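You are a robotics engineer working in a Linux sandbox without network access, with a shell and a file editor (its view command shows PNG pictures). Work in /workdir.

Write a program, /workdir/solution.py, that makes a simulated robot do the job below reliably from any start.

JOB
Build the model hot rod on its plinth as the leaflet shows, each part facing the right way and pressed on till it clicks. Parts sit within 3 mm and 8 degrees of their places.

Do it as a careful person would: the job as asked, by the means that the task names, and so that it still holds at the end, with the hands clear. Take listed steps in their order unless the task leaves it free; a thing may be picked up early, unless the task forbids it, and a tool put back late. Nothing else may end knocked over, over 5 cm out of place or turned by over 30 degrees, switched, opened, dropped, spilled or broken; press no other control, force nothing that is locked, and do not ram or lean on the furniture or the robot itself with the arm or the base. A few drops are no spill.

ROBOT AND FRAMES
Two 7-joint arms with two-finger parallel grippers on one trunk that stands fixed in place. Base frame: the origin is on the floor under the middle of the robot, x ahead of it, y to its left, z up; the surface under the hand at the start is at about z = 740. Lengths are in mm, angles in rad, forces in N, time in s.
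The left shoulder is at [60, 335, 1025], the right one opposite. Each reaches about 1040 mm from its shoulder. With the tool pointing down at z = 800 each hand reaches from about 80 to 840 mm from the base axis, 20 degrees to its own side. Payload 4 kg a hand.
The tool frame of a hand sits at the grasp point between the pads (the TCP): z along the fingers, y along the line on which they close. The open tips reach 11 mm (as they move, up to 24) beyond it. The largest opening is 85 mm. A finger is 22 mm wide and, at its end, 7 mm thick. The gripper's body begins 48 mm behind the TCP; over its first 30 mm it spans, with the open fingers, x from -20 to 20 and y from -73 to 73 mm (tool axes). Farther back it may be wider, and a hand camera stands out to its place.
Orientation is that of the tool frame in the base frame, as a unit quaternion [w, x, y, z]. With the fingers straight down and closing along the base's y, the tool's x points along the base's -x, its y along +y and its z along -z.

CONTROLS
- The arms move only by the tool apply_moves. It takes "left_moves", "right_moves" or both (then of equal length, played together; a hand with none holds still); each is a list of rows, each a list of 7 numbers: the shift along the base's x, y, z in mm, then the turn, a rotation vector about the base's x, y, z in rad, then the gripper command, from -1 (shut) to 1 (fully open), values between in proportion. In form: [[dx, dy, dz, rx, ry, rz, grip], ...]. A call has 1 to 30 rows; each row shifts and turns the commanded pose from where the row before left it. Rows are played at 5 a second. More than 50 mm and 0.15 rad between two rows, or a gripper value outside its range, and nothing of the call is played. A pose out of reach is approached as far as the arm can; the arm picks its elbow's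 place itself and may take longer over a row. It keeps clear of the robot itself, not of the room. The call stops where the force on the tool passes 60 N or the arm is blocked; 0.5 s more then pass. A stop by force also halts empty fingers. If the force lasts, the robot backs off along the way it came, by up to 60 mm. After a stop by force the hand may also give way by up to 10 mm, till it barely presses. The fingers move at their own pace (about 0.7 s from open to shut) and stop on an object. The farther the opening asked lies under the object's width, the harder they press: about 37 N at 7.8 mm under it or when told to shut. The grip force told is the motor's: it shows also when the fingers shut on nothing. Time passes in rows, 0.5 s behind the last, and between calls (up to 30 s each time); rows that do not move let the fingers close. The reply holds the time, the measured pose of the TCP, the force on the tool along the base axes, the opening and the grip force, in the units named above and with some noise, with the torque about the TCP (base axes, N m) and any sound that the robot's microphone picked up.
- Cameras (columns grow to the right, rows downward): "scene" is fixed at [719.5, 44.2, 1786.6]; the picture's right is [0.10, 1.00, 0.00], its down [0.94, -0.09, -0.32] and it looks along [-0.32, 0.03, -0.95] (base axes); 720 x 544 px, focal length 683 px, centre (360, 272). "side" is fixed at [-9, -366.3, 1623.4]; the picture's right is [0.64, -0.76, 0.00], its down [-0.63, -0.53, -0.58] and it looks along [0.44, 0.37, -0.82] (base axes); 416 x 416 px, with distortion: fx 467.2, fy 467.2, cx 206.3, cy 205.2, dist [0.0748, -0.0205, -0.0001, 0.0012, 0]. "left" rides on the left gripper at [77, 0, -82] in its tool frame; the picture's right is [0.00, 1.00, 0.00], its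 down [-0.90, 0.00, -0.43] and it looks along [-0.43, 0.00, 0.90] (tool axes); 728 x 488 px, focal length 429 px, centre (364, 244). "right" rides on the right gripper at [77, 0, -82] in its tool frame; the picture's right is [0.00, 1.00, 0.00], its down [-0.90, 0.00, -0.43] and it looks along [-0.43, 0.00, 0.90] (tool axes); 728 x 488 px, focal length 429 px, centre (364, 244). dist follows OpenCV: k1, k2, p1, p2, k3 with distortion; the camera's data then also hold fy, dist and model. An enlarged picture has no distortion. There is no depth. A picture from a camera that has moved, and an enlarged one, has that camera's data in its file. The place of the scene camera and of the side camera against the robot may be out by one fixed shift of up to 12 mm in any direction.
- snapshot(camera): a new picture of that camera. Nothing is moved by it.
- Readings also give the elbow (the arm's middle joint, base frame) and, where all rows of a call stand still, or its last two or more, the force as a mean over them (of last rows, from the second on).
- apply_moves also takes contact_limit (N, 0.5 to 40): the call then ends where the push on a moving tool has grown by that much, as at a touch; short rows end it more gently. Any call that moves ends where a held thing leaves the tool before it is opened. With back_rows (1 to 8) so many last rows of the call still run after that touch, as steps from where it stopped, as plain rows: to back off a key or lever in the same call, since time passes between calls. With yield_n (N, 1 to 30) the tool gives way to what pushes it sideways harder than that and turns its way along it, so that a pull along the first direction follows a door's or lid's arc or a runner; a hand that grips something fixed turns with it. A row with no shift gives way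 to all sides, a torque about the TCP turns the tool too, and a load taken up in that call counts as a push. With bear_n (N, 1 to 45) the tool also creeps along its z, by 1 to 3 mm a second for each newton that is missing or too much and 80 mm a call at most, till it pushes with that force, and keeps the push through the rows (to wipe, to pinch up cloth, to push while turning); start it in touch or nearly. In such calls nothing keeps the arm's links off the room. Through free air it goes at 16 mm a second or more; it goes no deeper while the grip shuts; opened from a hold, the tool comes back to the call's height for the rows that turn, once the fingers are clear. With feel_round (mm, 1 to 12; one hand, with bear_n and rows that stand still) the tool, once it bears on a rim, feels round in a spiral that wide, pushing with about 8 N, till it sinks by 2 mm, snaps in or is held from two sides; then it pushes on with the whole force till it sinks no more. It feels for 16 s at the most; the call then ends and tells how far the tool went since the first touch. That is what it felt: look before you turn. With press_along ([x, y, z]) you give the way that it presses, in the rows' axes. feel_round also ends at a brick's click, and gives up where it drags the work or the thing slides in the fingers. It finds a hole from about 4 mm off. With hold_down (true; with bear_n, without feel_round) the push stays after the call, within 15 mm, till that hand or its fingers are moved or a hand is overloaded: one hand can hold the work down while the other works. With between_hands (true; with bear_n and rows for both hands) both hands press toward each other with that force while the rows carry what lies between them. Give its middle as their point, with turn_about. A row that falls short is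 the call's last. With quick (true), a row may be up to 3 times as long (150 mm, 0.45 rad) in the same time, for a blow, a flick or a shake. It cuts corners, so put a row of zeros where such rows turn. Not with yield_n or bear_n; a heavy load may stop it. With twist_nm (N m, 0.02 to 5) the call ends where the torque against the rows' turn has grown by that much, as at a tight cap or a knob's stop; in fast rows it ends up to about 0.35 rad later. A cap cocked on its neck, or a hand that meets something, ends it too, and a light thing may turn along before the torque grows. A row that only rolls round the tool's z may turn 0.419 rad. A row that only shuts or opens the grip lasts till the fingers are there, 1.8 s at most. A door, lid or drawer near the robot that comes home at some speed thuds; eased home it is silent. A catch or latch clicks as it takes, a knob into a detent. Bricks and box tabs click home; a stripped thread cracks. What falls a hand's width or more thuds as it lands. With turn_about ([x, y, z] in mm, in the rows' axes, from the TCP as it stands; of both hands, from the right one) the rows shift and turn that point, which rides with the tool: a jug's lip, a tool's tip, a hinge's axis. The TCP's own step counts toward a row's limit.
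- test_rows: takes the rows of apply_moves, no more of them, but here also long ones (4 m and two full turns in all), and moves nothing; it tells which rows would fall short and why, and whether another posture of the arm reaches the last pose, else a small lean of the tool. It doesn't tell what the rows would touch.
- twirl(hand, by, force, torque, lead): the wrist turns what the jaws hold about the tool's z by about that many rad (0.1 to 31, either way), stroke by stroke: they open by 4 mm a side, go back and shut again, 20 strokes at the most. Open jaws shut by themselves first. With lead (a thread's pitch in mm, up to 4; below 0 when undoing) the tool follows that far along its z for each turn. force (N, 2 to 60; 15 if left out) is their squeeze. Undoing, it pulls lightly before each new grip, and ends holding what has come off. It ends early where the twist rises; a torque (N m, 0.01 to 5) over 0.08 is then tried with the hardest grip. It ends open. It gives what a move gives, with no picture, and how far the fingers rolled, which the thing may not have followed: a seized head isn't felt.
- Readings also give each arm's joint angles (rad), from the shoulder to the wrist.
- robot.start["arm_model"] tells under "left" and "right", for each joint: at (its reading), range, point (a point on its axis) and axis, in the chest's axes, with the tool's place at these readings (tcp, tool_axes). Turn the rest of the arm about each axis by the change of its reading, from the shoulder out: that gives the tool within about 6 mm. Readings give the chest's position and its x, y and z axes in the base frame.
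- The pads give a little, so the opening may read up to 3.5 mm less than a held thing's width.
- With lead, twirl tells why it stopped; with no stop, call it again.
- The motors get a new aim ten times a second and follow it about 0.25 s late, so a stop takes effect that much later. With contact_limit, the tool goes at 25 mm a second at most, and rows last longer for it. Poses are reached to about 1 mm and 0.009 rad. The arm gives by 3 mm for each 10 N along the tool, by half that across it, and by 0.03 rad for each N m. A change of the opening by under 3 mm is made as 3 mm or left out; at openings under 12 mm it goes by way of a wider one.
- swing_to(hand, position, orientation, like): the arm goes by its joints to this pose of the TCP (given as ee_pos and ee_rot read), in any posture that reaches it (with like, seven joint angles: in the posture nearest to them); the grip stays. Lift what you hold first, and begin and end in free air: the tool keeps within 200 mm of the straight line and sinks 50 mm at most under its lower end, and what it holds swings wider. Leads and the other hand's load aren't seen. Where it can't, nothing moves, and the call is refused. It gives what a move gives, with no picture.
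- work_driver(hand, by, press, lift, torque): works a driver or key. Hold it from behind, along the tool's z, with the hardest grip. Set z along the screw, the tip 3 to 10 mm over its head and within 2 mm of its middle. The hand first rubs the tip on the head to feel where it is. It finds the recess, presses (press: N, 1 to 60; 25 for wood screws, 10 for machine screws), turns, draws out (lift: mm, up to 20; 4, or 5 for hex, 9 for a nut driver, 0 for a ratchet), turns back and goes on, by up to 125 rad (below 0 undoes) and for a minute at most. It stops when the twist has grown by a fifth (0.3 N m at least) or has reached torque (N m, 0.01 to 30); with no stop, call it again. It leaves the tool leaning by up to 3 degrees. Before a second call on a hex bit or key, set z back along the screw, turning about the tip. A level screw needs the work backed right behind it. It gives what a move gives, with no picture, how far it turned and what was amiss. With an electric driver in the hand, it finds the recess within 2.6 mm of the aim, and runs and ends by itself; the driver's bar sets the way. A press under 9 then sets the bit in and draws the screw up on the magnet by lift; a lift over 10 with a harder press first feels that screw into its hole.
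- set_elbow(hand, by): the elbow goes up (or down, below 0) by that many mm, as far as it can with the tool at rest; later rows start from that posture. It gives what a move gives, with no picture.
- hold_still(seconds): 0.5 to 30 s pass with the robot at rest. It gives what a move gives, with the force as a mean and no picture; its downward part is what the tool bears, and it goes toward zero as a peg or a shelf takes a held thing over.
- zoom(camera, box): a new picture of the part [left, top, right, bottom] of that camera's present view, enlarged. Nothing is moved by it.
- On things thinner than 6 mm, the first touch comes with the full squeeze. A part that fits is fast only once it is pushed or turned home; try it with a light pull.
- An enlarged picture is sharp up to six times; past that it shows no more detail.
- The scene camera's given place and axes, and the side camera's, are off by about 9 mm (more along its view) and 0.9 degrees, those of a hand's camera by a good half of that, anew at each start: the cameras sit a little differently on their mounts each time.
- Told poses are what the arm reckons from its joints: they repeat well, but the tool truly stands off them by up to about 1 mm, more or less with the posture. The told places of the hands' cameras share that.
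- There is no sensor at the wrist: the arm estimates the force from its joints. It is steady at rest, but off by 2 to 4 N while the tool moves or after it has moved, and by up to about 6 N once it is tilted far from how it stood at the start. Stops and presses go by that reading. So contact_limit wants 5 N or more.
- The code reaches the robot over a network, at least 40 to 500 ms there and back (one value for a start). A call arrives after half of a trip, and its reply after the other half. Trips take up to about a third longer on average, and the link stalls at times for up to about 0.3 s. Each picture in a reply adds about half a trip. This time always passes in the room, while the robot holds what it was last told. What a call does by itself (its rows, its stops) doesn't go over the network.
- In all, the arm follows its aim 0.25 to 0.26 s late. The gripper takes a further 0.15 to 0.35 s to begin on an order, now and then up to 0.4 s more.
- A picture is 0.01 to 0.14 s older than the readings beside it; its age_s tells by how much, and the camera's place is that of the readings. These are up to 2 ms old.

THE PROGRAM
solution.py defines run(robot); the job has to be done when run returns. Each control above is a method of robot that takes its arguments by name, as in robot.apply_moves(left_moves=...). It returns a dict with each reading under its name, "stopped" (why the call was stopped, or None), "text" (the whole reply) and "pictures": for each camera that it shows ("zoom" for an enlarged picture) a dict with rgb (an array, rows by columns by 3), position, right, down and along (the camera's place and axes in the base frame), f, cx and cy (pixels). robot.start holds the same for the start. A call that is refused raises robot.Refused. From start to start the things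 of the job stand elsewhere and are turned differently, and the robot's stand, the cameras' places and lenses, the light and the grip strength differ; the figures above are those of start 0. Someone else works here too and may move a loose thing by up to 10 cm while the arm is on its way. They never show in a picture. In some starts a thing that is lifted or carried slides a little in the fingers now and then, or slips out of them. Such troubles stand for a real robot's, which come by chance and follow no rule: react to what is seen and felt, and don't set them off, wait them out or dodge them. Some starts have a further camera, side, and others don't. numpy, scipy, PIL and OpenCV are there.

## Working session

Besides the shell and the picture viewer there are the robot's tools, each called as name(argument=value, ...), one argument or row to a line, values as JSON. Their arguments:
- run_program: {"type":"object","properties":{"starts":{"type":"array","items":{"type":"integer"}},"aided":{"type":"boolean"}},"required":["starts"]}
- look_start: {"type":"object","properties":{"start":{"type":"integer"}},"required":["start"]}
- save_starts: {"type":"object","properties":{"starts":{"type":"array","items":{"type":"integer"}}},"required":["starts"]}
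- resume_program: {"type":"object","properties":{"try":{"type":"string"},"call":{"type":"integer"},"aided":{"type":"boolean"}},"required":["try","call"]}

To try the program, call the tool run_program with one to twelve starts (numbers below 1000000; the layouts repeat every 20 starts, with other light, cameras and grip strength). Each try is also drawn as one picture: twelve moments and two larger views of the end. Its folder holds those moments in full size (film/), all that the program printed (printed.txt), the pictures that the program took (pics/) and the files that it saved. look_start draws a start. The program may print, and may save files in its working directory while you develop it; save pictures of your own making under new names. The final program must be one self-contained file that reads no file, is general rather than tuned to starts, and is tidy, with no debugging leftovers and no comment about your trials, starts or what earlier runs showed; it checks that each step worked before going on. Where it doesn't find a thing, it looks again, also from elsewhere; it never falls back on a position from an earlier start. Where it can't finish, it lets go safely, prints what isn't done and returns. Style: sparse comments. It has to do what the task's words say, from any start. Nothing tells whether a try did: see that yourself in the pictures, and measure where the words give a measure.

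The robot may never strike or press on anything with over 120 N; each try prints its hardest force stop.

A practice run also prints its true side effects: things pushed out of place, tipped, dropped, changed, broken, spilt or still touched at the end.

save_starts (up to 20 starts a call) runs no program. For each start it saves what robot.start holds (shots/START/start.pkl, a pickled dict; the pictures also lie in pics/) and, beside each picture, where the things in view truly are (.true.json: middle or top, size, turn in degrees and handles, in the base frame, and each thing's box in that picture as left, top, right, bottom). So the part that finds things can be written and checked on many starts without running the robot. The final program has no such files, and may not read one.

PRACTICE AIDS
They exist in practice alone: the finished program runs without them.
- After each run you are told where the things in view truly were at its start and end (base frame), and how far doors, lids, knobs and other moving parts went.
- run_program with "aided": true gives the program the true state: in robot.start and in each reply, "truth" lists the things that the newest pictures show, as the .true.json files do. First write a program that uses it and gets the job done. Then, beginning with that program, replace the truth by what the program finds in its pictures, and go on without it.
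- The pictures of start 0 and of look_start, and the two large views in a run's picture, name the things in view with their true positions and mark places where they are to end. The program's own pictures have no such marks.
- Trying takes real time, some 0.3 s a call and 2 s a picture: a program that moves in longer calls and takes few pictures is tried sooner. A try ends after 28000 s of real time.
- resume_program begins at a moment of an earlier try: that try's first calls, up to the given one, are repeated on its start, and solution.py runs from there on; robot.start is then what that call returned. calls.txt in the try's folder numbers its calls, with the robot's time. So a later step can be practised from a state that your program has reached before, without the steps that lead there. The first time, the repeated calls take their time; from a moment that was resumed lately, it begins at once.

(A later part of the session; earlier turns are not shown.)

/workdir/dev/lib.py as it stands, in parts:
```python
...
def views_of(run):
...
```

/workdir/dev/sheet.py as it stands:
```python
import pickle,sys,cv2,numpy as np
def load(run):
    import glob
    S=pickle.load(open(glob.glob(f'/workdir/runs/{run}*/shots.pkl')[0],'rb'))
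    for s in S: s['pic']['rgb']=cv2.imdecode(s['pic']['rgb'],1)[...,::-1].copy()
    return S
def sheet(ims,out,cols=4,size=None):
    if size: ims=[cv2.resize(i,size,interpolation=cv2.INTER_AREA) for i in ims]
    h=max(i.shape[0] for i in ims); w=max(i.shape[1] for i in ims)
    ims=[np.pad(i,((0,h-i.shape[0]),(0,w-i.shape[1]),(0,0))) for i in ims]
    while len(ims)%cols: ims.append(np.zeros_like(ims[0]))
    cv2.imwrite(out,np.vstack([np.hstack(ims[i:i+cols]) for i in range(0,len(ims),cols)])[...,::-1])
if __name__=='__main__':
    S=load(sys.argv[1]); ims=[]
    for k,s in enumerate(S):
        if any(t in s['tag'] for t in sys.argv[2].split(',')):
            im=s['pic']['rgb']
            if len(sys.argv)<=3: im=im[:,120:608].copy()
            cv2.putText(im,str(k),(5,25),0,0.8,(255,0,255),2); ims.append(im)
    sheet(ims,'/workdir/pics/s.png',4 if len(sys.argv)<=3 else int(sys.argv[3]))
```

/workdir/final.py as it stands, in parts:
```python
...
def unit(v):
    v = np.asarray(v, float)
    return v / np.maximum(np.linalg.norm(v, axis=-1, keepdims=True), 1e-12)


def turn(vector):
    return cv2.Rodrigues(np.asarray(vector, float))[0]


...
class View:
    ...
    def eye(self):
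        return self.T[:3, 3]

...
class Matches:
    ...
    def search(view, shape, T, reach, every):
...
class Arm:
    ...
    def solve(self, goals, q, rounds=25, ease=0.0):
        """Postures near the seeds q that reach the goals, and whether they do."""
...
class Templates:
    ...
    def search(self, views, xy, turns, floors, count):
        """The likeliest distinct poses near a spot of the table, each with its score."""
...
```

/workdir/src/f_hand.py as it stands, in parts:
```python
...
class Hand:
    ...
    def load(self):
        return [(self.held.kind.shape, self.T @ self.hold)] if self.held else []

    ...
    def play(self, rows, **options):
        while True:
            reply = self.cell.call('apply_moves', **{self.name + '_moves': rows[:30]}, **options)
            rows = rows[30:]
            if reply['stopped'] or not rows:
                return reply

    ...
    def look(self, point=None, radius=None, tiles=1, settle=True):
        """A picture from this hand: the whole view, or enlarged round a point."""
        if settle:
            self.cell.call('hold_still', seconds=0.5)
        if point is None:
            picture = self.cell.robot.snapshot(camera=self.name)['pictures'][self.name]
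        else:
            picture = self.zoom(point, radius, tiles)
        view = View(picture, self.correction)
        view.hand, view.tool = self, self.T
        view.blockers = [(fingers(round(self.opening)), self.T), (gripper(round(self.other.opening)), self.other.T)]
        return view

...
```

run_program(
  starts=[419,420,421,422,423,424,425],
)

```text
start 419: the program ran to its end; ended at 2774 s after 1601 calls; force stops 0; side effects: rod lamps on the floor; picture: runs/047_start419/film.png
truly, at the start (base frame, mm): chassis plinth middle [442.0, 1.0, 767.0], turned -22.0 degrees; narrow wheel middle [316.0, 335.0, 768.0], turned -92.0 degrees; narrow wheel middle [313.0, 245.0, 768.0], turned -92.0 degrees; wide wheel middle [302.0, -178.0, 773.0], turned -83.0 degrees; wide wheel middle [313.0, -267.0, 773.0], turned -83.0 degrees; engine block middle [573.0, 289.0, 766.0], turned 7.0 degrees; ribbed blower middle [491.0, 177.0, 758.0], turned -155.0 degrees; air scoop middle [449.0, 409.0, 757.0], turned 23.0 degrees; radiator middle [418.0, 220.0, 754.0], turned 143.0 degrees; headlamp bar middle [477.0, 295.0, 754.0], turned 112.0 degrees; exhaust stack middle [460.0, 345.0, 755.0], turned 33.0 degrees; exhaust stack middle [331.0, 159.0, 747.0], turned -47.0 degrees; car body middle [406.0, -190.0, 766.0], turned -33.0 degrees; bucket seat middle [480.0, -358.0, 759.0], turned -85.0 degrees; bucket seat middle [516.0, -355.0, 759.0], turned -52.0 degrees; steering column middle [403.0, -390.0, 754.0], turned 102.0 degrees
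truly, at the end (base frame, mm): chassis plinth middle [442.0, 1.0, 767.0], turned -21.0 degrees; narrow wheel middle [345.0, -6.0, 777.0], turned -21.0 degrees; narrow wheel middle [376.0, 72.0, 777.0], turned -21.0 degrees; wide wheel middle [497.0, -68.0, 782.0], turned -21.0 degrees; wide wheel middle [529.0, 14.0, 782.0], turned -21.0 degrees; engine block middle [401.0, 17.0, 806.0], turned -21.0 degrees; ribbed blower middle [393.0, 20.0, 828.0], turned -22.0 degrees; air scoop middle [397.0, 19.0, 842.0], turned -23.0 degrees; radiator middle [418.0, 220.0, 754.0], turned 144.0 degrees; headlamp bar middle [101.0, 252.0, 6.0], turned -106.0 degrees; exhaust stack middle [410.0, 50.0, 805.0], turned -21.0 degrees; exhaust stack middle [385.0, -13.0, 805.0], turned 159.0 degrees; car body middle [406.0, -190.0, 766.0], turned -33.0 degrees; bucket seat middle [480.0, -358.0, 759.0], turned -85.0 degrees; bucket seat middle [516.0, -355.0, 759.0], turned -52.0 degrees; steering column middle [403.0, -390.0, 754.0], turned 102.0 degrees
Trying the engine block again, because the engine block is not in the grip.
Trying the engine block again, because the engine block is not where it was.
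Trying the headlamp bar again, because the left arm was stopped: stopped (left hand): the held thing left the tool; the commanded pose is now the measured one.
Not done, because the headlamp bar is nowhere to be seen. Still to go on: headlamp bar, radiator, body, steering column, seat, seat, windscreen, tank, roll bar

start 420: the program ran to its end; ended at 2578 s after 1529 calls; force stops 0; side effects: none; picture: runs/047_start420/film.png
truly, at the start (base frame, mm): chassis plinth middle [520.0, 70.0, 767.0], turned -90.0 degrees; narrow wheel middle [339.0, 421.0, 768.0], turned -87.0 degrees; narrow wheel middle [344.0, 331.0, 768.0], turned -87.0 degrees; wide wheel middle [361.0, -154.0, 773.0], turned -96.0 degrees; wide wheel middle [352.0, -244.0, 773.0], turned -96.0 degrees; engine block middle [435.0, 259.0, 766.0], turned -139.0 degrees; ribbed blower middle [642.0, 350.0, 750.0], turned 82.0 degrees; air scoop middle [445.0, 495.0, 751.0], turned -164.0 degrees; radiator middle [604.0, 292.0, 754.0], turned -126.0 degrees; headlamp bar middle [438.0, 370.0, 754.0], turned 88.0 degrees; exhaust stack middle [522.0, 415.0, 765.0], turned 90.0 degrees; exhaust stack middle [567.0, 408.0, 755.0], turned -1.0 degrees; car body middle [438.0, -210.0, 766.0], turned 43.0 degrees; bucket seat middle [567.0, -323.0, 759.0], turned -173.0 degrees; bucket seat middle [400.0, -278.0, 755.0], turned -12.0 degrees; steering column middle [431.0, -326.0, 754.0], turned -89.0 degrees
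truly, at the end (base frame, mm): chassis plinth middle [520.0, 70.0, 767.0], turned -90.0 degrees; narrow wheel middle [479.0, 158.0, 777.0], turned -90.0 degrees; narrow wheel middle [563.0, 158.0, 777.0], turned -90.0 degrees; wide wheel middle [476.0, -6.0, 782.0], turned -90.0 degrees; wide wheel middle [564.0, -6.0, 782.0], turned -90.0 degrees; engine block middle [521.0, 115.0, 806.0], turned -90.0 degrees; ribbed blower middle [521.0, 123.0, 828.0], turned -90.0 degrees; air scoop middle [521.0, 119.0, 842.0], turned -89.0 degrees; radiator middle [521.0, 157.0, 811.0], turned -90.0 degrees; headlamp bar middle [521.0, 174.0, 800.0], turned -90.0 degrees; exhaust stack middle [554.0, 118.0, 805.0], turned -90.0 degrees; exhaust stack middle [487.0, 118.0, 805.0], turned 90.0 degrees; car body middle [520.0, 44.0, 807.0], turned -90.0 degrees; bucket seat middle [507.0, 28.0, 819.0], turned -91.0 degrees; bucket seat middle [533.0, 28.0, 819.0], turned -90.0 degrees; steering column middle [508.0, 56.0, 819.0], turned -89.0 degrees
Trying the narrow wheel again, because no clear way for the left arm.
Trying the exhaust again, because the exhaust is not on its peg.
Trying the headlamp bar again, because the headlamp bar is not in the grip.
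Trying the headlamp bar again, because the headlamp bar is not where it was.
The hot rod is built.

start 421: the program ran to its end; ended at 2482 s after 1305 calls; force stops 0; side effects: none; picture: runs/047_start421/film.png
truly, at the start (base frame, mm): chassis plinth middle [399.0, 83.0, 767.0], turned -157.0 degrees; narrow wheel middle [239.0, 382.0, 768.0], turned -91.0 degrees; narrow wheel middle [237.0, 292.0, 768.0], turned -91.0 degrees; wide wheel middle [256.0, -124.0, 773.0], turned -93.0 degrees; wide wheel middle [251.0, -214.0, 773.0], turned -93.0 degrees; engine block middle [329.0, 305.0, 766.0], turned 63.0 degrees; ribbed blower middle [381.0, 392.0, 758.0], turned -70.0 degrees; air scoop middle [355.0, 446.0, 757.0], turned -90.0 degrees; radiator middle [429.0, 235.0, 753.0], turned -90.0 degrees; headlamp bar middle [479.0, 306.0, 754.0], turned -85.0 degrees; exhaust stack middle [302.0, 421.0, 747.0], turned 99.0 degrees; exhaust stack middle [493.0, 415.0, 765.0], turned -90.0 degrees; car body middle [326.0, -117.0, 766.0], turned -89.0 degrees; bucket seat middle [501.0, -382.0, 755.0], turned 99.0 degrees; bucket seat middle [308.0, -348.0, 751.0], turned 54.0 degrees; steering column middle [438.0, -302.0, 758.0], turned -52.0 degrees
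truly, at the end (base frame, mm): chassis plinth middle [400.0, 83.0, 767.0], turned -157.0 degrees; narrow wheel middle [465.0, 156.0, 777.0], turned -157.0 degrees; narrow wheel middle [497.0, 78.0, 777.0], turned -157.0 degrees; wide wheel middle [312.0, 95.0, 782.0], turned -157.0 degrees; wide wheel middle [346.0, 13.0, 782.0], turned -157.0 degrees; engine block middle [441.0, 100.0, 806.0], turned -158.0 degrees; ribbed blower middle [448.0, 104.0, 828.0], turned -157.0 degrees; air scoop middle [445.0, 102.0, 842.0], turned -156.0 degrees; radiator middle [480.0, 117.0, 811.0], turned -158.0 degrees; headlamp bar middle [496.0, 123.0, 800.0], turned -158.0 degrees; exhaust stack middle [431.0, 133.0, 805.0], turned 23.0 degrees; exhaust stack middle [457.0, 71.0, 805.0], turned -157.0 degrees; car body middle [375.0, 73.0, 807.0], turned -157.0 degrees; bucket seat middle [366.0, 56.0, 819.0], turned -158.0 degrees; bucket seat middle [356.0, 79.0, 819.0], turned -157.0 degrees; steering column middle [382.0, 90.0, 819.0], turned -158.0 degrees
Trying the seat again, because the seat is not in the grip.
Trying the seat again, because the seat is not where it was.
The hot rod is built.

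start 422: the program ran to its end; ended at 2212 s after 1338 calls; force stops 0; side effects: none; picture: runs/047_start422/film.png
truly, at the start (base frame, mm): chassis plinth middle [482.0, 151.0, 767.0], turned -5.0 degrees; narrow wheel middle [348.0, 463.0, 768.0], turned -88.0 degrees; narrow wheel middle [351.0, 373.0, 768.0], turned -88.0 degrees; wide wheel middle [339.0, -29.0, 773.0], turned -86.0 degrees; wide wheel middle [344.0, -119.0, 773.0], turned -86.0 degrees; engine block middle [545.0, 386.0, 766.0], turned -138.0 degrees; ribbed blower middle [629.0, 398.0, 758.0], turned -58.0 degrees; air scoop middle [555.0, 577.0, 757.0], turned 77.0 degrees; radiator middle [412.0, 444.0, 751.0], turned 180.0 degrees; headlamp bar middle [432.0, 327.0, 752.0], turned -90.0 degrees; exhaust stack middle [404.0, 502.0, 747.0], turned -94.0 degrees; exhaust stack middle [509.0, 524.0, 755.0], turned -82.0 degrees; car body middle [477.0, -68.0, 766.0], turned 85.0 degrees; bucket seat middle [521.0, -274.0, 755.0], turned 102.0 degrees; bucket seat middle [535.0, -165.0, 759.0], turned -81.0 degrees; steering column middle [452.0, -204.0, 758.0], turned -70.0 degrees
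truly, at the end (base frame, mm): chassis plinth middle [483.0, 149.0, 767.0], turned -5.0 degrees; narrow wheel middle [392.0, 116.0, 777.0], turned -5.0 degrees; narrow wheel middle [399.0, 199.0, 777.0], turned -5.0 degrees; wide wheel middle [555.0, 98.0, 782.0], turned -5.0 degrees; wide wheel middle [563.0, 186.0, 782.0], turned -5.0 degrees; engine block middle [439.0, 153.0, 806.0], turned -5.0 degrees; ribbed blower middle [431.0, 154.0, 828.0], turned -6.0 degrees; air scoop middle [434.0, 154.0, 842.0], turned -5.0 degrees; radiator middle [396.0, 157.0, 811.0], turned -5.0 degrees; headlamp bar middle [380.0, 159.0, 800.0], turned -5.0 degrees; exhaust stack middle [438.0, 187.0, 805.0], turned -5.0 degrees; exhaust stack middle [432.0, 120.0, 805.0], turned 175.0 degrees; car body middle [509.0, 147.0, 807.0], turned -5.0 degrees; bucket seat middle [526.0, 158.0, 819.0], turned -5.0 degrees; bucket seat middle [524.0, 133.0, 819.0], turned -5.0 degrees; steering column middle [495.0, 135.0, 819.0], turned -5.0 degrees
Trying the windscreen again, because the fingers have no room to put the windscreen on.
Trying the windscreen again, because the right arm was stopped: stopped (right hand): the held thing left the tool; the commanded pose is now the measured one.
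The hot rod is built.

start 423: the program ran to its end; ended at 2205 s after 1296 calls; force stops 0; side effects: none; picture: runs/047_start423/film.png
truly, at the start (base frame, mm): chassis plinth middle [599.0, -43.0, 767.0], turned -88.0 degrees; narrow wheel middle [446.0, 280.0, 768.0], turned -88.0 degrees; narrow wheel middle [449.0, 190.0, 768.0], turned -88.0 degrees; wide wheel middle [460.0, -202.0, 773.0], turned -95.0 degrees; wide wheel middle [451.0, -292.0, 773.0], turned -95.0 degrees; engine block middle [598.0, 165.0, 766.0], turned -172.0 degrees; ribbed blower middle [514.0, 282.0, 754.0], turned -89.0 degrees; air scoop middle [524.0, 351.0, 757.0], turned 162.0 degrees; radiator middle [660.0, 250.0, 754.0], turned 59.0 degrees; headlamp bar middle [736.0, 160.0, 750.0], turned -15.0 degrees; exhaust stack middle [610.0, 319.0, 755.0], turned -144.0 degrees; exhaust stack middle [693.0, 315.0, 765.0], turned -90.0 degrees; car body middle [580.0, -255.0, 766.0], turned -90.0 degrees; bucket seat middle [630.0, -434.0, 759.0], turned -77.0 degrees; bucket seat middle [526.0, -370.0, 756.0], turned 64.0 degrees; steering column middle [519.0, -434.0, 755.0], turned -165.0 degrees
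truly, at the end (base frame, mm): chassis plinth middle [602.0, -44.0, 767.0], turned -89.0 degrees; narrow wheel middle [558.0, 43.0, 777.0], turned -89.0 degrees; narrow wheel middle [643.0, 44.0, 777.0], turned -89.0 degrees; wide wheel middle [560.0, -121.0, 782.0], turned -89.0 degrees; wide wheel middle [648.0, -119.0, 782.0], turned -89.0 degrees; engine block middle [601.0, 0.0, 806.0], turned -89.0 degrees; ribbed blower middle [601.0, 8.0, 828.0], turned -89.0 degrees; air scoop middle [601.0, 5.0, 842.0], turned -89.0 degrees; radiator middle [600.0, 43.0, 811.0], turned -89.0 degrees; headlamp bar middle [600.0, 60.0, 800.0], turned -88.0 degrees; exhaust stack middle [568.0, 3.0, 805.0], turned 91.0 degrees; exhaust stack middle [635.0, 4.0, 805.0], turned -89.0 degrees; car body middle [603.0, -70.0, 807.0], turned -89.0 degrees; bucket seat middle [590.0, -87.0, 819.0], turned -89.0 degrees; bucket seat middle [616.0, -86.0, 819.0], turned -89.0 degrees; steering column middle [590.0, -58.0, 819.0], turned -89.0 degrees
Trying the wide wheel again, because no clear way for the right arm.
Trying the steering column again, because the steering column has turned in the grip.
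Trying the seat again, because the place of the seat is out of reach.
The hot rod is built.

start 424: the program ran to its end; ended at 2071 s after 1224 calls; force stops 0; side effects: none; picture: runs/047_start424/film.png
truly, at the start (base frame, mm): chassis plinth middle [403.0, 23.0, 767.0], turned 92.0 degrees; narrow wheel middle [247.0, 286.0, 768.0], turned -90.0 degrees; narrow wheel middle [248.0, 196.0, 768.0], turned -90.0 degrees; wide wheel middle [263.0, -156.0, 773.0], turned -91.0 degrees; wide wheel middle [261.0, -246.0, 773.0], turned -91.0 degrees; engine block middle [328.0, 335.0, 766.0], turned 51.0 degrees; ribbed blower middle [449.0, 222.0, 758.0], turned -87.0 degrees; air scoop middle [474.0, 421.0, 757.0], turned -34.0 degrees; radiator middle [520.0, 191.0, 754.0], turned -47.0 degrees; headlamp bar middle [521.0, 290.0, 754.0], turned 141.0 degrees; exhaust stack middle [447.0, 352.0, 755.0], turned 163.0 degrees; exhaust stack middle [493.0, 365.0, 765.0], turned -90.0 degrees; car body middle [356.0, -239.0, 766.0], turned -4.0 degrees; bucket seat middle [439.0, -366.0, 759.0], turned -130.0 degrees; bucket seat middle [434.0, -326.0, 759.0], turned 12.0 degrees; steering column middle [519.0, -333.0, 755.0], turned 3.0 degrees
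truly, at the end (base frame, mm): chassis plinth middle [404.0, 23.0, 767.0], turned 92.0 degrees; narrow wheel middle [364.0, -66.0, 777.0], turned -88.0 degrees; narrow wheel middle [448.0, -64.0, 777.0], turned -88.0 degrees; wide wheel middle [446.0, 100.0, 782.0], turned 92.0 degrees; wide wheel middle [357.0, 97.0, 782.0], turned 92.0 degrees; engine block middle [405.0, -22.0, 806.0], turned 92.0 degrees; ribbed blower middle [405.0, -30.0, 828.0], turned 92.0 degrees; air scoop middle [405.0, -26.0, 842.0], turned 92.0 degrees; radiator middle [406.0, -64.0, 811.0], turned 92.0 degrees; headlamp bar middle [407.0, -81.0, 800.0], turned 92.0 degrees; exhaust stack middle [439.0, -24.0, 805.0], turned -88.0 degrees; exhaust stack middle [372.0, -26.0, 805.0], turned 92.0 degrees; car body middle [403.0, 49.0, 807.0], turned 92.0 degrees; bucket seat middle [415.0, 65.0, 819.0], turned 92.0 degrees; bucket seat middle [390.0, 64.0, 819.0], turned 91.0 degrees; steering column middle [416.0, 37.0, 819.0], turned 91.0 degrees
The hot rod is built.

start 425: the program ran to its end; ended at 2453 s after 1476 calls; force stops 0; side effects: none; picture: runs/047_start425/film.png
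truly, at the start (base frame, mm): chassis plinth middle [495.0, 122.0, 767.0], turned -2.0 degrees; narrow wheel middle [355.0, 401.0, 768.0], turned -96.0 degrees; narrow wheel middle [345.0, 312.0, 768.0], turned -96.0 degrees; wide wheel middle [358.0, -178.0, 773.0], turned -97.0 degrees; wide wheel middle [347.0, -267.0, 773.0], turned -97.0 degrees; engine block middle [542.0, 259.0, 766.0], turned 46.0 degrees; ribbed blower middle [645.0, 353.0, 750.0], turned 75.0 degrees; air scoop middle [575.0, 478.0, 754.0], turned 71.0 degrees; radiator middle [605.0, 251.0, 754.0], turned 1.0 degrees; headlamp bar middle [455.0, 378.0, 754.0], turned 39.0 degrees; exhaust stack middle [519.0, 423.0, 755.0], turned -159.0 degrees; exhaust stack middle [587.0, 406.0, 765.0], turned -91.0 degrees; car body middle [451.0, -126.0, 766.0], turned 145.0 degrees; bucket seat middle [553.0, -313.0, 759.0], turned 12.0 degrees; bucket seat middle [579.0, -360.0, 755.0], turned -57.0 degrees; steering column middle [517.0, -257.0, 758.0], turned 36.0 degrees
truly, at the end (base frame, mm): chassis plinth middle [496.0, 123.0, 767.0], turned -2.0 degrees; narrow wheel middle [406.0, 84.0, 777.0], turned -2.0 degrees; narrow wheel middle [409.0, 168.0, 777.0], turned -2.0 degrees; wide wheel middle [573.0, 165.0, 782.0], turned 178.0 degrees; wide wheel middle [570.0, 76.0, 782.0], turned 178.0 degrees; engine block middle [451.0, 124.0, 806.0], turned -2.0 degrees; ribbed blower middle [443.0, 125.0, 828.0], turned -2.0 degrees; air scoop middle [447.0, 125.0, 842.0], turned -2.0 degrees; radiator middle [409.0, 126.0, 811.0], turned -2.0 degrees; headlamp bar middle [392.0, 126.0, 800.0], turned -2.0 degrees; exhaust stack middle [449.0, 158.0, 805.0], turned -2.0 degrees; exhaust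 stack middle [447.0, 91.0, 805.0], turned 179.0 degrees; car body middle [522.0, 122.0, 807.0], turned -2.0 degrees; bucket seat middle [537.0, 109.0, 819.0], turned -2.0 degrees; bucket seat middle [538.0, 134.0, 819.0], turned -2.0 degrees; steering column middle [509.0, 110.0, 819.0], turned 1.0 degrees
Trying the exhaust again, because the exhaust is not in the grip.
Trying the exhaust again, because the exhaust is not where it was.
Trying the radiator again, because the left arm was stopped: stopped (left hand): the held thing left the tool; the commanded pose is now the measured one.
The hot rod is built.
```

```bash
cd /workdir; grep -n "left the tool" runs/047_start419/calls.txt | cut -c1-300 | head; head -3 runs/047_start419/calls.txt | cut -c1-300; ls runs/047_start419 runs/047_start419/film; ls runs/047_start419/pics | wc -l
```

```text
1 0.1 s snapshot
2 0.4 s snapshot
3 3.8 s swing_to
runs/047_start419:
calls.txt
film
film.png
pics
printed.txt
solution.py

runs/047_start419/film:
00_0s.png
01_70s.png
02_148s.png
03_264s.png
04_413s.png
05_638s.png
06_978s.png
07_1266s.png
08_1562s.png
09_1834s.png
10_2273s.png
11_2774s.png
1406
```

View /workdir/runs/047_start419/film.png

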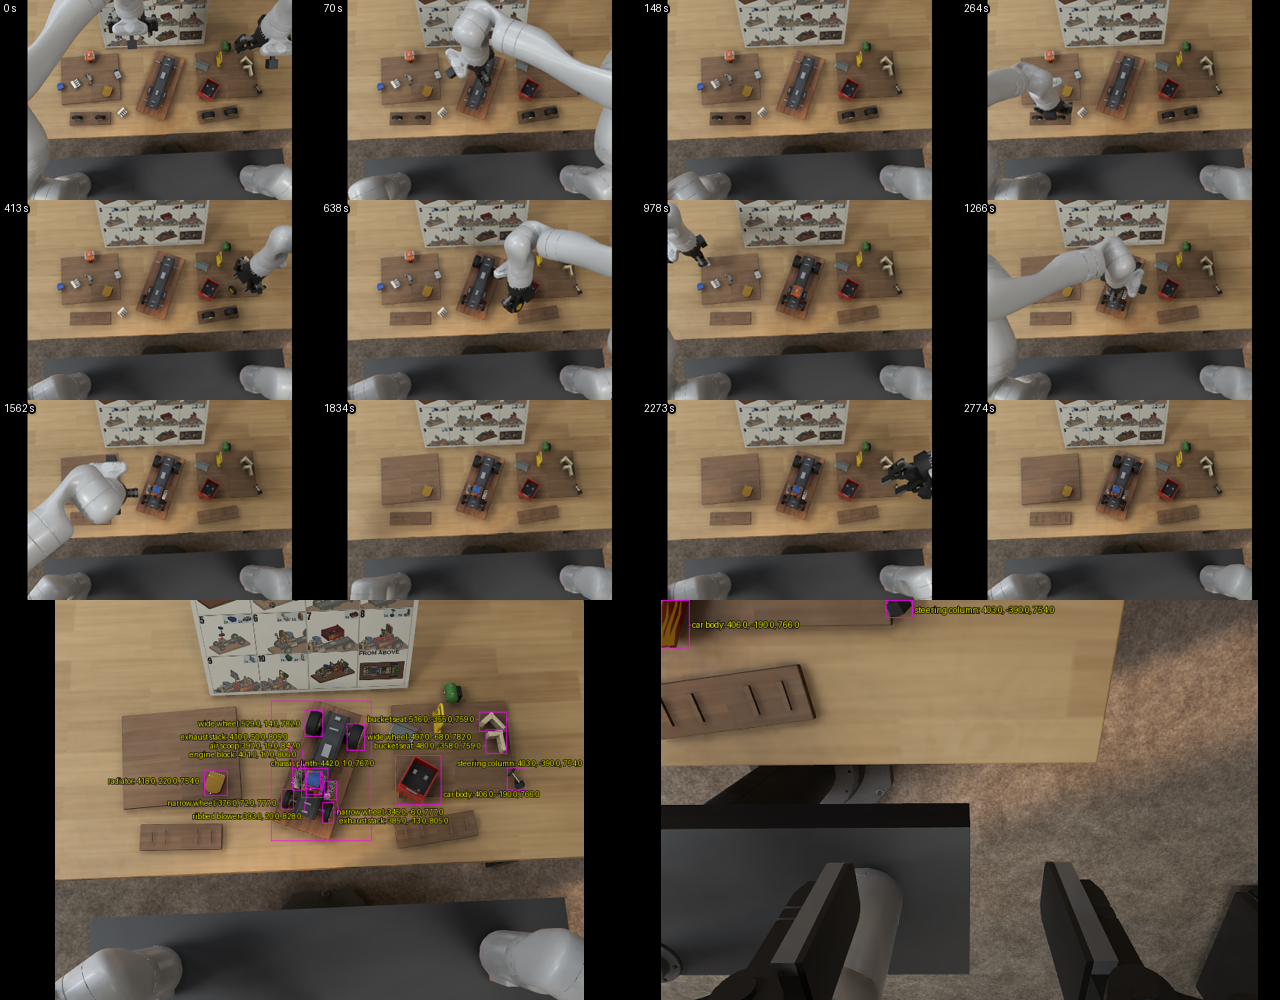

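```bash
cd /workdir; awk '$2>1500 && $2<1680' runs/047_start419/calls.txt | awk '{printf "%s:%s:%s ",$1,$2,$4}' | sed 's/apply_moves/am/g; s/hold_still/hs/g; s/swing_to/SW/g'; echo; ls runs/047_start419/pics | sed -n '640,650p' | tr '\n' ' '; cat runs/047_start419/pics/$(ls runs/047_start419/pics | grep json | sed -n 300p) | head -c 600
```

```text
844:1502.3:SW 845:1503.6:hs 846:1503.7:zoom 847:1503.9:zoom 848:1504.2:zoom 849:1504.4:zoom 850:1507.6:SW 851:1508.8:hs 852:1508.9:zoom 853:1509.2:zoom 854:1509.4:zoom 855:1509.6:zoom 856:1520.8:SW 857:1523.5:SW 858:1526.1:SW 859:1527.2:hs 860:1527.4:zoom 861:1527.6:zoom 862:1527.8:zoom 863:1528.1:zoom 864:1540.3:SW 865:1541.4:hs 866:1541.6:zoom 867:1541.8:zoom 868:1542.0:zoom 869:1542.2:zoom 870:1545.9:SW 871:1549.3:SW 872:1550.5:hs 873:1550.6:zoom 874:1550.9:zoom 875:1551.1:zoom 876:1551.3:zoom 877:1562.2:SW 878:1563.3:hs 879:1563.5:zoom 880:1563.7:zoom 881:1563.9:zoom 882:1564.1:zoom 883:1588.9:SW 884:1590.0:hs 885:1590.2:zoom 886:1590.4:zoom 887:1590.6:zoom 888:1590.8:zoom 889:1596.7:SW 890:1597.8:hs 891:1598.0:zoom 892:1598.2:zoom 893:1598.4:zoom 894:1598.7:zoom 895:1601.8:SW 896:1604.9:SW 897:1606.0:hs 898:1606.1:zoom 899:1606.4:zoom 900:1606.6:zoom 901:1606.8:zoom 902:1612.3:SW 903:1613.4:hs 904:1613.6:zoom 905:1613.8:zoom 906:1614.1:zoom 907:1614.3:zoom 908:1625.6:SW 909:1628.5:SW 910:1629.6:hs 911:1629.8:zoom 912:1630.0:zoom 913:1630.2:zoom 914:1630.4:zoom 915:1642.0:SW 916:1643.1:hs 917:1643.2:zoom 918:1643.5:zoom 919:1643.7:zoom 920:1644.0:zoom 921:1647.8:SW 922:1651.5:SW 923:1652.6:hs 924:1652.7:zoom 925:1653.0:zoom 926:1653.2:zoom 927:1653.4:zoom 928:1657.5:SW 929:1658.6:hs 930:1658.8:zoom 931:1659.0:zoom 932:1659.2:zoom 933:1659.4:zoom 934:1668.0:SW 935:1669.2:hs 936:1669.3:zoom 937:1669.6:zoom 938:1669.8:zoom 939:1670.0:zoom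 940:1676.1:SW 941:1677.3:hs 942:1677.4:zoom 943:1677.6:zoom 944:1677.8:zoom 945:1678.0:zoom 
1415_zoom.png 1416_zoom.json 1416_zoom.png 1417_zoom.json 1417_zoom.png 141_zoom.json 141_zoom.png 1420_zoom.json 1420_zoom.png 1421_zoom.json 1421_zoom.png {"position": [164.4, -387.5, 1102.2], "right": [0.34, 0.921, 0.1901], "down": [0.7578, -0.388, 0.5246], "along": [0.557, -0.0342, -0.8298], "f": 1143.8, "cx": 13.3, "cy": 605.3, "age_s": 0.027}
```

```bash
cd /workdir; awk '$2>1380 && $2<1502' runs/047_start419/calls.txt | awk '{printf "%s:%s:%s ",$1,$2,$4}' | sed 's/apply_moves/am/g; s/hold_still/hs/g; s/swing_to/SW/g'; echo; python3 - <<'EOF'
import json,glob,re
for n in range(795,848):
    for f in glob.glob(f'/workdir/runs/047_start419/pics/{n}_*.json'):
        j=json.load(open(f)); print(n,f.split('_')[-1][:5],j['position'],j['along'],j['f'])
EOF
```

```text
778:1380.6:SW 779:1383.5:SW 780:1386.3:SW 781:1387.5:hs 782:1387.6:zoom 783:1387.9:zoom 784:1388.1:zoom 785:1388.3:zoom 786:1393.7:SW 787:1394.8:hs 788:1394.9:zoom 789:1395.1:zoom 790:1395.5:zoom 791:1395.7:zoom 792:1400.4:SW 793:1401.5:hs 794:1401.7:zoom 795:1401.9:zoom 796:1402.1:zoom 797:1402.3:zoom 798:1405.7:SW 799:1411.8:SW 800:1417.8:SW 801:1418.9:hs 802:1419.0:zoom 803:1419.3:zoom 804:1419.5:zoom 805:1419.7:zoom 806:1424.7:SW 807:1425.8:hs 808:1426.0:zoom 809:1426.2:zoom 810:1426.4:zoom 811:1426.6:zoom 812:1429.7:SW 813:1432.5:SW 814:1435.4:SW 815:1438.3:SW 816:1439.4:hs 817:1439.6:zoom 818:1439.8:zoom 819:1440.0:zoom 820:1440.2:zoom 821:1442.9:SW 822:1445.2:SW 823:1447.9:SW 824:1450.2:SW 825:1452.8:SW 826:1455.4:SW 827:1456.5:hs 828:1456.7:zoom 829:1456.9:zoom 830:1457.1:zoom 831:1457.3:zoom 832:1483.3:SW 833:1484.4:hs 834:1484.6:zoom 835:1484.8:zoom 836:1485.0:zoom 837:1485.2:zoom 838:1494.7:SW 839:1495.8:hs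 840:1496.0:zoom 841:1496.2:zoom 842:1496.4:zoom 843:1496.6:zoom 
798 zoom. [289.9, 36.7, 1075.2] [0.2203, 0.487, -0.8452] 1143.8
799 zoom. [289.8, 36.6, 1075.2] [0.2203, 0.487, -0.8452] 1143.8
800 zoom. [289.9, 36.7, 1075.2] [0.2203, 0.487, -0.8452] 1143.8
801 zoom. [289.8, 36.6, 1075.2] [0.2203, 0.487, -0.8452] 1143.8
804 zoom. [162.3, 205.6, 1075.6] [0.5579, -0.0405, -0.8289] 1143.8
805 zoom. [162.3, 205.6, 1075.6] [0.5579, -0.0405, -0.8288] 1143.8
806 zoom. [162.3, 205.6, 1075.6] [0.558, -0.0405, -0.8288] 1143.8
807 zoom. [162.3, 205.7, 1075.7] [0.558, -0.0405, -0.8288] 1143.8
810 zoom. [290.5, 372.8, 1075.9] [0.2141, -0.4159, -0.8839] 1143.8
811 zoom. [290.5, 372.8, 1075.9] [0.214, -0.416, -0.8839] 1143.8
812 zoom. [290.5, 372.8, 1075.9] [0.214, -0.416, -0.8838] 1143.8
813 zoom. [290.5, 372.8, 1075.9] [0.214, -0.416, -0.8838] 1143.8
816 zoom. [373.0, 205.1, 1117.8] [-0.0049, 0.0361, -0.9994] 1143.8
817 zoom. [372.9, 205.1, 1117.8] [-0.0049, 0.0362, -0.9994] 1143.8
818 zoom. [372.9, 205.1, 1117.8] [-0.0048, 0.0361, -0.9994] 1143.8
819 zoom. [372.9, 205.1, 1117.8] [-0.0048, 0.0362, -0.9994] 1143.8
825 zoom. [391.7, 73.9, 1167.2] [0.0301, 0.4649, -0.8849] 857.9
826 zoom. [391.7, 73.9, 1167.2] [0.0301, 0.4648, -0.8849] 857.9
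827 zoom. [391.7, 73.9, 1167.2] [0.0301, 0.4648, -0.8849] 857.9
828 zoom. [391.7, 73.9, 1167.2] [0.0302, 0.4648, -0.8849] 857.9
834 zoom. [225.9, 290.4, 1167.0] [0.5599, 0.0409, -0.8276] 857.9
835 zoom. [225.9, 290.5, 1167.0] [0.5599, 0.0409, -0.8276] 857.9
836 zoom. [225.9, 290.5, 1167.0] [0.56, 0.0408, -0.8275] 857.9
837 zoom. [225.9, 290.5, 1167.0] [0.56, 0.0408, -0.8275] 857.9
840 zoom. [391.1, 508.2, 1167.9] [0.0303, -0.4662, -0.8842] 857.9
841 zoom. [391.1, 508.2, 1167.9] [0.0302, -0.4662, -0.8842] 857.9
842 zoom. [391.1, 508.2, 1167.9] [0.0302, -0.4662, -0.8842] 857.9
843 zoom. [391.1, 508.2, 1167.9] [0.0301, -0.4662, -0.8842] 857.9
846 zoom. [498.7, 291.9, 1222.5] [-0.2022, -0.0038, -0.9793] 857.9
847 zoom. [498.8, 291.9, 1222.5] [-0.2023, -0.0038, -0.9793] 857.9
```

```bash
cd /workdir; awk '$2>1270 && $2<1382' runs/047_start419/calls.txt | awk '{printf "%s:%s:%s ",$1,$2,$4}' | sed 's/apply_moves/am/g; s/hold_still/hs/g; s/swing_to/SW/g'; echo; python3 - <<'EOF'
import json,glob,re
for n in range(750,799):
    for f in glob.glob(f'/workdir/runs/047_start419/pics/{n}_*.json'):
        j=json.load(open(f)); print(n,f.split('_')[-1][:5],j['position'],j['along'],j['f'])
EOF
```

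```text
710:1274.8:am 711:1276.1:am 712:1277.3:am 713:1278.5:am 714:1279.8:am 715:1281.0:am 716:1282.9:am 717:1284.3:am 718:1285.2:am 719:1286.1:am 720:1287.2:hs 721:1287.4:snapshot 722:1288.8:hs 723:1288.9:zoom 724:1297.4:SW 725:1299.8:SW 726:1302.1:SW 727:1303.7:am 728:1304.8:hs 729:1304.9:zoom 730:1306.3:am 731:1307.4:hs 732:1307.5:zoom 733:1311.5:am 734:1315.2:am 735:1316.0:am 736:1317.8:am 737:1319.6:am 738:1320.5:am 739:1321.7:am 740:1325.2:SW 741:1326.8:hs 742:1327.6:am 743:1328.5:am 744:1332.5:SW 745:1333.7:hs 746:1333.8:zoom 747:1334.1:zoom 748:1334.3:zoom 749:1334.5:zoom 750:1337.7:SW 751:1338.8:hs 752:1339.0:zoom 753:1339.2:zoom 754:1339.4:zoom 755:1339.6:zoom 756:1345.7:SW 757:1346.8:hs 758:1347.0:zoom 759:1347.4:zoom 760:1347.6:zoom 761:1347.9:zoom 762:1351.4:SW 763:1352.5:hs 764:1352.7:zoom 765:1352.9:zoom 766:1353.1:zoom 767:1353.3:zoom 768:1363.8:SW 769:1366.8:SW 770:1369.8:SW 771:1372.9:SW 772:1374.0:hs 773:1374.2:zoom 774:1374.4:zoom 775:1374.6:zoom 776:1374.8:zoom 777:1377.8:SW 778:1380.6:SW 
750 zoom. [366.3, -58.1, 997.5] [0.16, 0.4038, -0.9007] 857.9
751 left. [366.4, -58.1, 997.4] [0.16, 0.4038, -0.9008] 428.9
755 zoom. [361.5, -55.9, 958.8] [0.1932, 0.3902, -0.9003] 857.9
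756 left. [361.5, -55.9, 958.8] [0.1932, 0.3902, -0.9003] 428.9
772 left. [360.4, -56.4, 982.4] [0.1949, 0.3893, -0.9003] 428.9
774 zoom. [360.4, -56.4, 982.4] [0.1948, 0.3893, -0.9003] 857.9
780 zoom. [400.7, 374.0, 968.8] [0.2546, -0.6354, -0.729] 1143.8
783 zoom. [474.5, 404.1, 969.2] [0.2535, -0.6339, -0.7307] 1143.8
798 zoom. [289.9, 36.7, 1075.2] [0.2203, 0.487, -0.8452] 1143.8
```

```bash
cd /workdir; cat > solution.py <<'EOF'
import cv2
def run(robot):
    s = robot.start
    print({k: v for k, v in s.items() if k.startswith('left') or k in ('time_s', 'stopped', 'heard')})
    for i in range(4):
        r = robot.snapshot(camera='scene')
        print(r['time_s'], r.get('heard'))
        cv2.imwrite(f'sc{i}.png', r['pictures']['scene']['rgb'][..., ::-1])
EOF
```

```text
(no output)
```

resume_program(
  try="047_start419",
  call=740,
)

```text
start 419: the program crashed; ended at 1325 s after 1 calls; force stops 0; side effects: rod lamps on the floor; picture: runs/048_start419/film.png
truly, at the start (base frame, mm): chassis plinth middle [442.0, 1.0, 767.0], turned -22.0 degrees; narrow wheel middle [316.0, 335.0, 768.0], turned -92.0 degrees; narrow wheel middle [313.0, 245.0, 768.0], turned -92.0 degrees; wide wheel middle [302.0, -178.0, 773.0], turned -83.0 degrees; wide wheel middle [313.0, -267.0, 773.0], turned -83.0 degrees; engine block middle [573.0, 289.0, 766.0], turned 7.0 degrees; ribbed blower middle [491.0, 177.0, 758.0], turned -155.0 degrees; air scoop middle [449.0, 409.0, 757.0], turned 23.0 degrees; radiator middle [418.0, 220.0, 754.0], turned 143.0 degrees; headlamp bar middle [477.0, 295.0, 754.0], turned 112.0 degrees; exhaust stack middle [460.0, 345.0, 755.0], turned 33.0 degrees; exhaust stack middle [331.0, 159.0, 747.0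], turned -47.0 degrees; car body middle [406.0, -190.0, 766.0], turned -33.0 degrees; bucket seat middle [480.0, -358.0, 759.0], turned -85.0 degrees; bucket seat middle [516.0, -355.0, 759.0], turned -52.0 degrees; steering column middle [403.0, -390.0, 754.0], turned 102.0 degrees
truly, at the end (base frame, mm): chassis plinth middle [442.0, 1.0, 767.0], turned -21.0 degrees; narrow wheel middle [345.0, -6.0, 777.0], turned -21.0 degrees; narrow wheel middle [376.0, 72.0, 777.0], turned -21.0 degrees; wide wheel middle [497.0, -68.0, 782.0], turned -21.0 degrees; wide wheel middle [529.0, 14.0, 782.0], turned -21.0 degrees; engine block middle [401.0, 17.0, 806.0], turned -21.0 degrees; ribbed blower middle [393.0, 20.0, 828.0], turned -22.0 degrees; air scoop middle [397.0, 19.0, 842.0], turned -23.0 degrees; radiator middle [418.0, 220.0, 754.0], turned 144.0 degrees; headlamp bar middle [114.0, 221.0, 109.0], turned 95.0 degrees; exhaust stack middle [410.0, 50.0, 805.0], turned -21.0 degrees; exhaust stack middle [385.0, -13.0, 805.0], turned 159.0 degrees; car body middle [406.0, -190.0, 766.0], turned -33.0 degrees; bucket seat middle [480.0, -358.0, 759.0], turned -85.0 degrees; bucket seat middle [516.0, -355.0, 759.0], turned -52.0 degrees; steering column middle [403.0, -390.0, 754.0], turned 102.0 degrees
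{'stopped': 'stopped (left hand): the held thing left the tool; the commanded pose is now the measured one', 'time_s': 1325.2, 'left_ee_pos': [336.4, 204.5, 911.1], 'left_ee_rot': [-0.115, -0.454, 0.871, -0.146], 'left_ft_force': [-1.5, -1.2, -0.2], 'left_ft_torque': [0.02, -0.34, 0.2], 'left_grip_width': 0.0, 'left_grip_force': 30.1, 'left_joint angles': [-0.723, 0.372, -0.963, 2.183, -0.108, 0.735, 2.054], 'left_elbow': [166.0, 434.2, 1419.1], 'heard': 'thud'}
Traceback (most recent call last):
  File "solution.py", line 7, in run
    print(r['time_s'], r.get('heard'))
          ~^^^^^^^^^^
KeyError: 'time_s'
```

```bash
cd /workdir; cp final.py solution.py; cat > /tmp/drops.py <<'EOF'
import sys; sys.path.insert(0,'/workdir/dev')
from lib import *
import re
rows=[]
for d in sorted(glob.glob('/workdir/runs/03[5-9]_*')+glob.glob('/workdir/runs/04[0-6]_*')):
    if not os.path.exists(d+'/log.txt'): continue
    L=open(d+'/log.txt').read().split('\n'); R=None
    for i,l in enumerate(L):
        if 'TROUBLE' in l and 'left the tool' in l:
            v=int(l.split()[3][1:]); how='swing' if 'arm was stopped' in l else 'move'
            f=next((m for m in L[i+1:i+12] if ' found ' in m),None)
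            if R is None: R=views_of(d.split('/')[-1]+'/')[1]
            if v+2>=len(R): continue
            A=np.zeros((3,3)); b=np.zeros(3)
            for r in R[v:v+3]:
                p=r['pic']; ax=np.array([p['right'],p['down'],p['along']]).T; w=unit(ax@turn(0.1*X)@Z); P=np.eye(3)-np.outer(w,w); A+=P; b+=P@p['position']
            at=np.linalg.solve(A,b); pl=R[v]['plinth'][:3,3]
            if f is None: print(d[-12:],how,'not found',(at-pl).round()); continue
            name=re.search(r'found (.*?) \[',f).group(1); p=np.array([float(x) for x in re.search(r'\[(.*?)\]',f).group(1).split()])
            print(d[-12:],how,name[:8].ljust(8),'drop',(at-pl)[:2].round(),'moved',(p-at)[:2].round(),int(np.linalg.norm((p-at)[:2])),'x from plinth',int(p[0]-pl[0]))
EOF
python3 /tmp/drops.py
```

```text
039_start244 swing radiator drop [112. 287.] moved [-36.  14.] 38 x from plinth 76
039_start244 swing tank     drop [  32. -423.] moved [ 33. 217.] 219 x from plinth 65
039_start246 swing exhaust  drop [116. 371.] moved [-67. -49.] 83 x from plinth 48
039_start251 swing exhaust  drop [ 16. 346.] moved [-17.  18.] 24 x from plinth 0
039_start251 move steering drop [  16. -338.] moved [-4.  5.] 6 x from plinth 11
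039_start251 swing steering drop [ -56. -283.] moved [-105.  -80.] 132 x from plinth -161
039_start258 swing exhaust  drop [-111.  251.] moved [80. 62.] 101 x from plinth -30
040_start300 swing exhaust  drop [-134.  275.] moved [ -78. -240.] 252 x from plinth -211
040_start319 swing radiator drop [ -0. 277.] moved [ 67. -75.] 100 x from plinth 66
041_start309 swing seat     drop [ -41. -144.] moved [14. -5.] 14 x from plinth -26
041_start313 swing radiator drop [ 23. 213.] moved [-21. -13.] 24 x from plinth 2
041_start313 swing radiator drop [ 82. 116.] moved [2. 3.] 3 x from plinth 84
041_start313 swing windscre drop [6. 2.] moved [ -12. -127.] 127 x from plinth -6
041_start313 swing roll bar drop [  17. -114.] moved [ 12. -15.] 19 x from plinth 29
041_start316 swing air scoo drop [ 79. 391.] moved [-16.  -4.] 16 x from plinth 62
042_start401 swing headlamp drop [ 66. 257.] moved [-14. 166.] 166 x from plinth 52
042_start402 swing windscre drop [ -11. -347.] moved [-2. 90.] 90 x from plinth -13
042_start403 swing radiator drop [ 52. 341.] moved [125.  28.] 128 x from plinth 176
042_start404 swing headlamp drop [ 21. 338.] moved [139. -69.] 154 x from plinth 160
042_start404 swing radiator drop [ 92. 195.] moved [73. 19.] 75 x from plinth 164
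042_start404 move windscre drop [ -37. -478.] moved [-4. 25.] 25 x from plinth -41
046_start415 swing narrow w drop [-82. 251.] moved [58. 45.] 73 x from plinth -23
046_start415 swing steering drop [ -23. -178.] moved [  75. -109.] 132 x from plinth 52
046_start415 move roll bar drop [ 113. -230.] moved [-3. -4.] 5 x from plinth 109
```

```bash
cd /workdir; cat runs/04[0-6]_*/log.txt | grep -E " carry | plan | grip |MOUNTED" | python3 -c "
import sys,re,numpy as np
R=[];mode=None;name=''
for l in sys.stdin:
    f=l.split()
    if f[4]=='plan': mode='mount' if l.strip().endswith('None') else 'regrasp'; name=f[5]
    if f[4]=='carry':
        g=[[float(x) for x in s.split()] for s in re.findall(r'\[([^\]]*)\]',l)]
        R.append((mode,name in('narrow','wide'),int(f[5]),g[0],g[1]))
for m in('mount','regrasp'):
  for w in (False,True):
    S=[r for r in R if r[0]==m and r[1]==w]
    if not S: continue
    lo=np.array([r[3] for r in S]); hi=np.array([r[4] for r in S])
    print(m,'wheel' if w else 'other',len(S),'legs>1',sum(r[2]>1 for r in S),'min x',np.percentile(lo[:,0],[1,5,15,30,50]),'min z',np.percentile(lo[:,2],[10,50,90]),'max z',np.percentile(hi[:,2],[10,50,90,99]),'max|y|',np.percentile(np.maximum(hi[:,1],-lo[:,1]),[50,90,99]))
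"
```

```text
mount other 530 legs>1 506 min x [-111.71  -94.55  -71.    -50.    -35.  ] min z [130.  139.  158.1] max z [197.   212.   229.   288.27] max|y| [314.5  425.1  479.39]
mount wheel 183 legs>1 164 min x [-184.18 -166.9  -155.4  -142.   -132.  ] min z [123. 125. 128.] max z [153.   161.   195.   591.78] max|y| [272.   388.8  470.18]
regrasp other 405 legs>1 335 min x [-188.92 -154.4  -107.4   -74.    -41.  ] min z [121. 130. 139.] max z [139.   175.   208.   318.96] max|y| [403.   480.   511.96]
regrasp wheel 25 legs>1 23 min x [-188.6 -180.8 -170.4 -134.8 -115. ] min z [117.4 120.  121.6] max z [146.8  157.   187.6  193.76] max|y| [325.   369.8  447.96]
```

```bash
cd /workdir && ls && cmp solution.py final.py && wc -l src/*.py && ls runs | tail -12
```

```text
__pycache__
dev
final.py
mk.sh
pics
runs
shots
solution.py
src
src_025
src_026
src_030
src_031
src_036
src_041
src_043
src_047
start0
   307 src/a_geometry.py
    36 src/b_kit.py
   115 src/b_parts.py
   219 src/c_vision.py
    52 src/c_zcolour.py
    51 src/d_gripper.py
    63 src/e_arm.py
   306 src/f_hand.py
   127 src/g_layout.py
   230 src/g_search.py
   223 src/h_grasps.py
    92 src/h_kcell.py
   180 src/i_survey.py
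   173 src/j_plan.py
   160 src/k_work.py
   208 src/l_mount.py
   112 src/m_run.py
  2654 total
046_start417
046_start418
046_start428
046_start431
047_start419
047_start420
047_start421
047_start422
047_start423
047_start424
047_start425
048_start419
```

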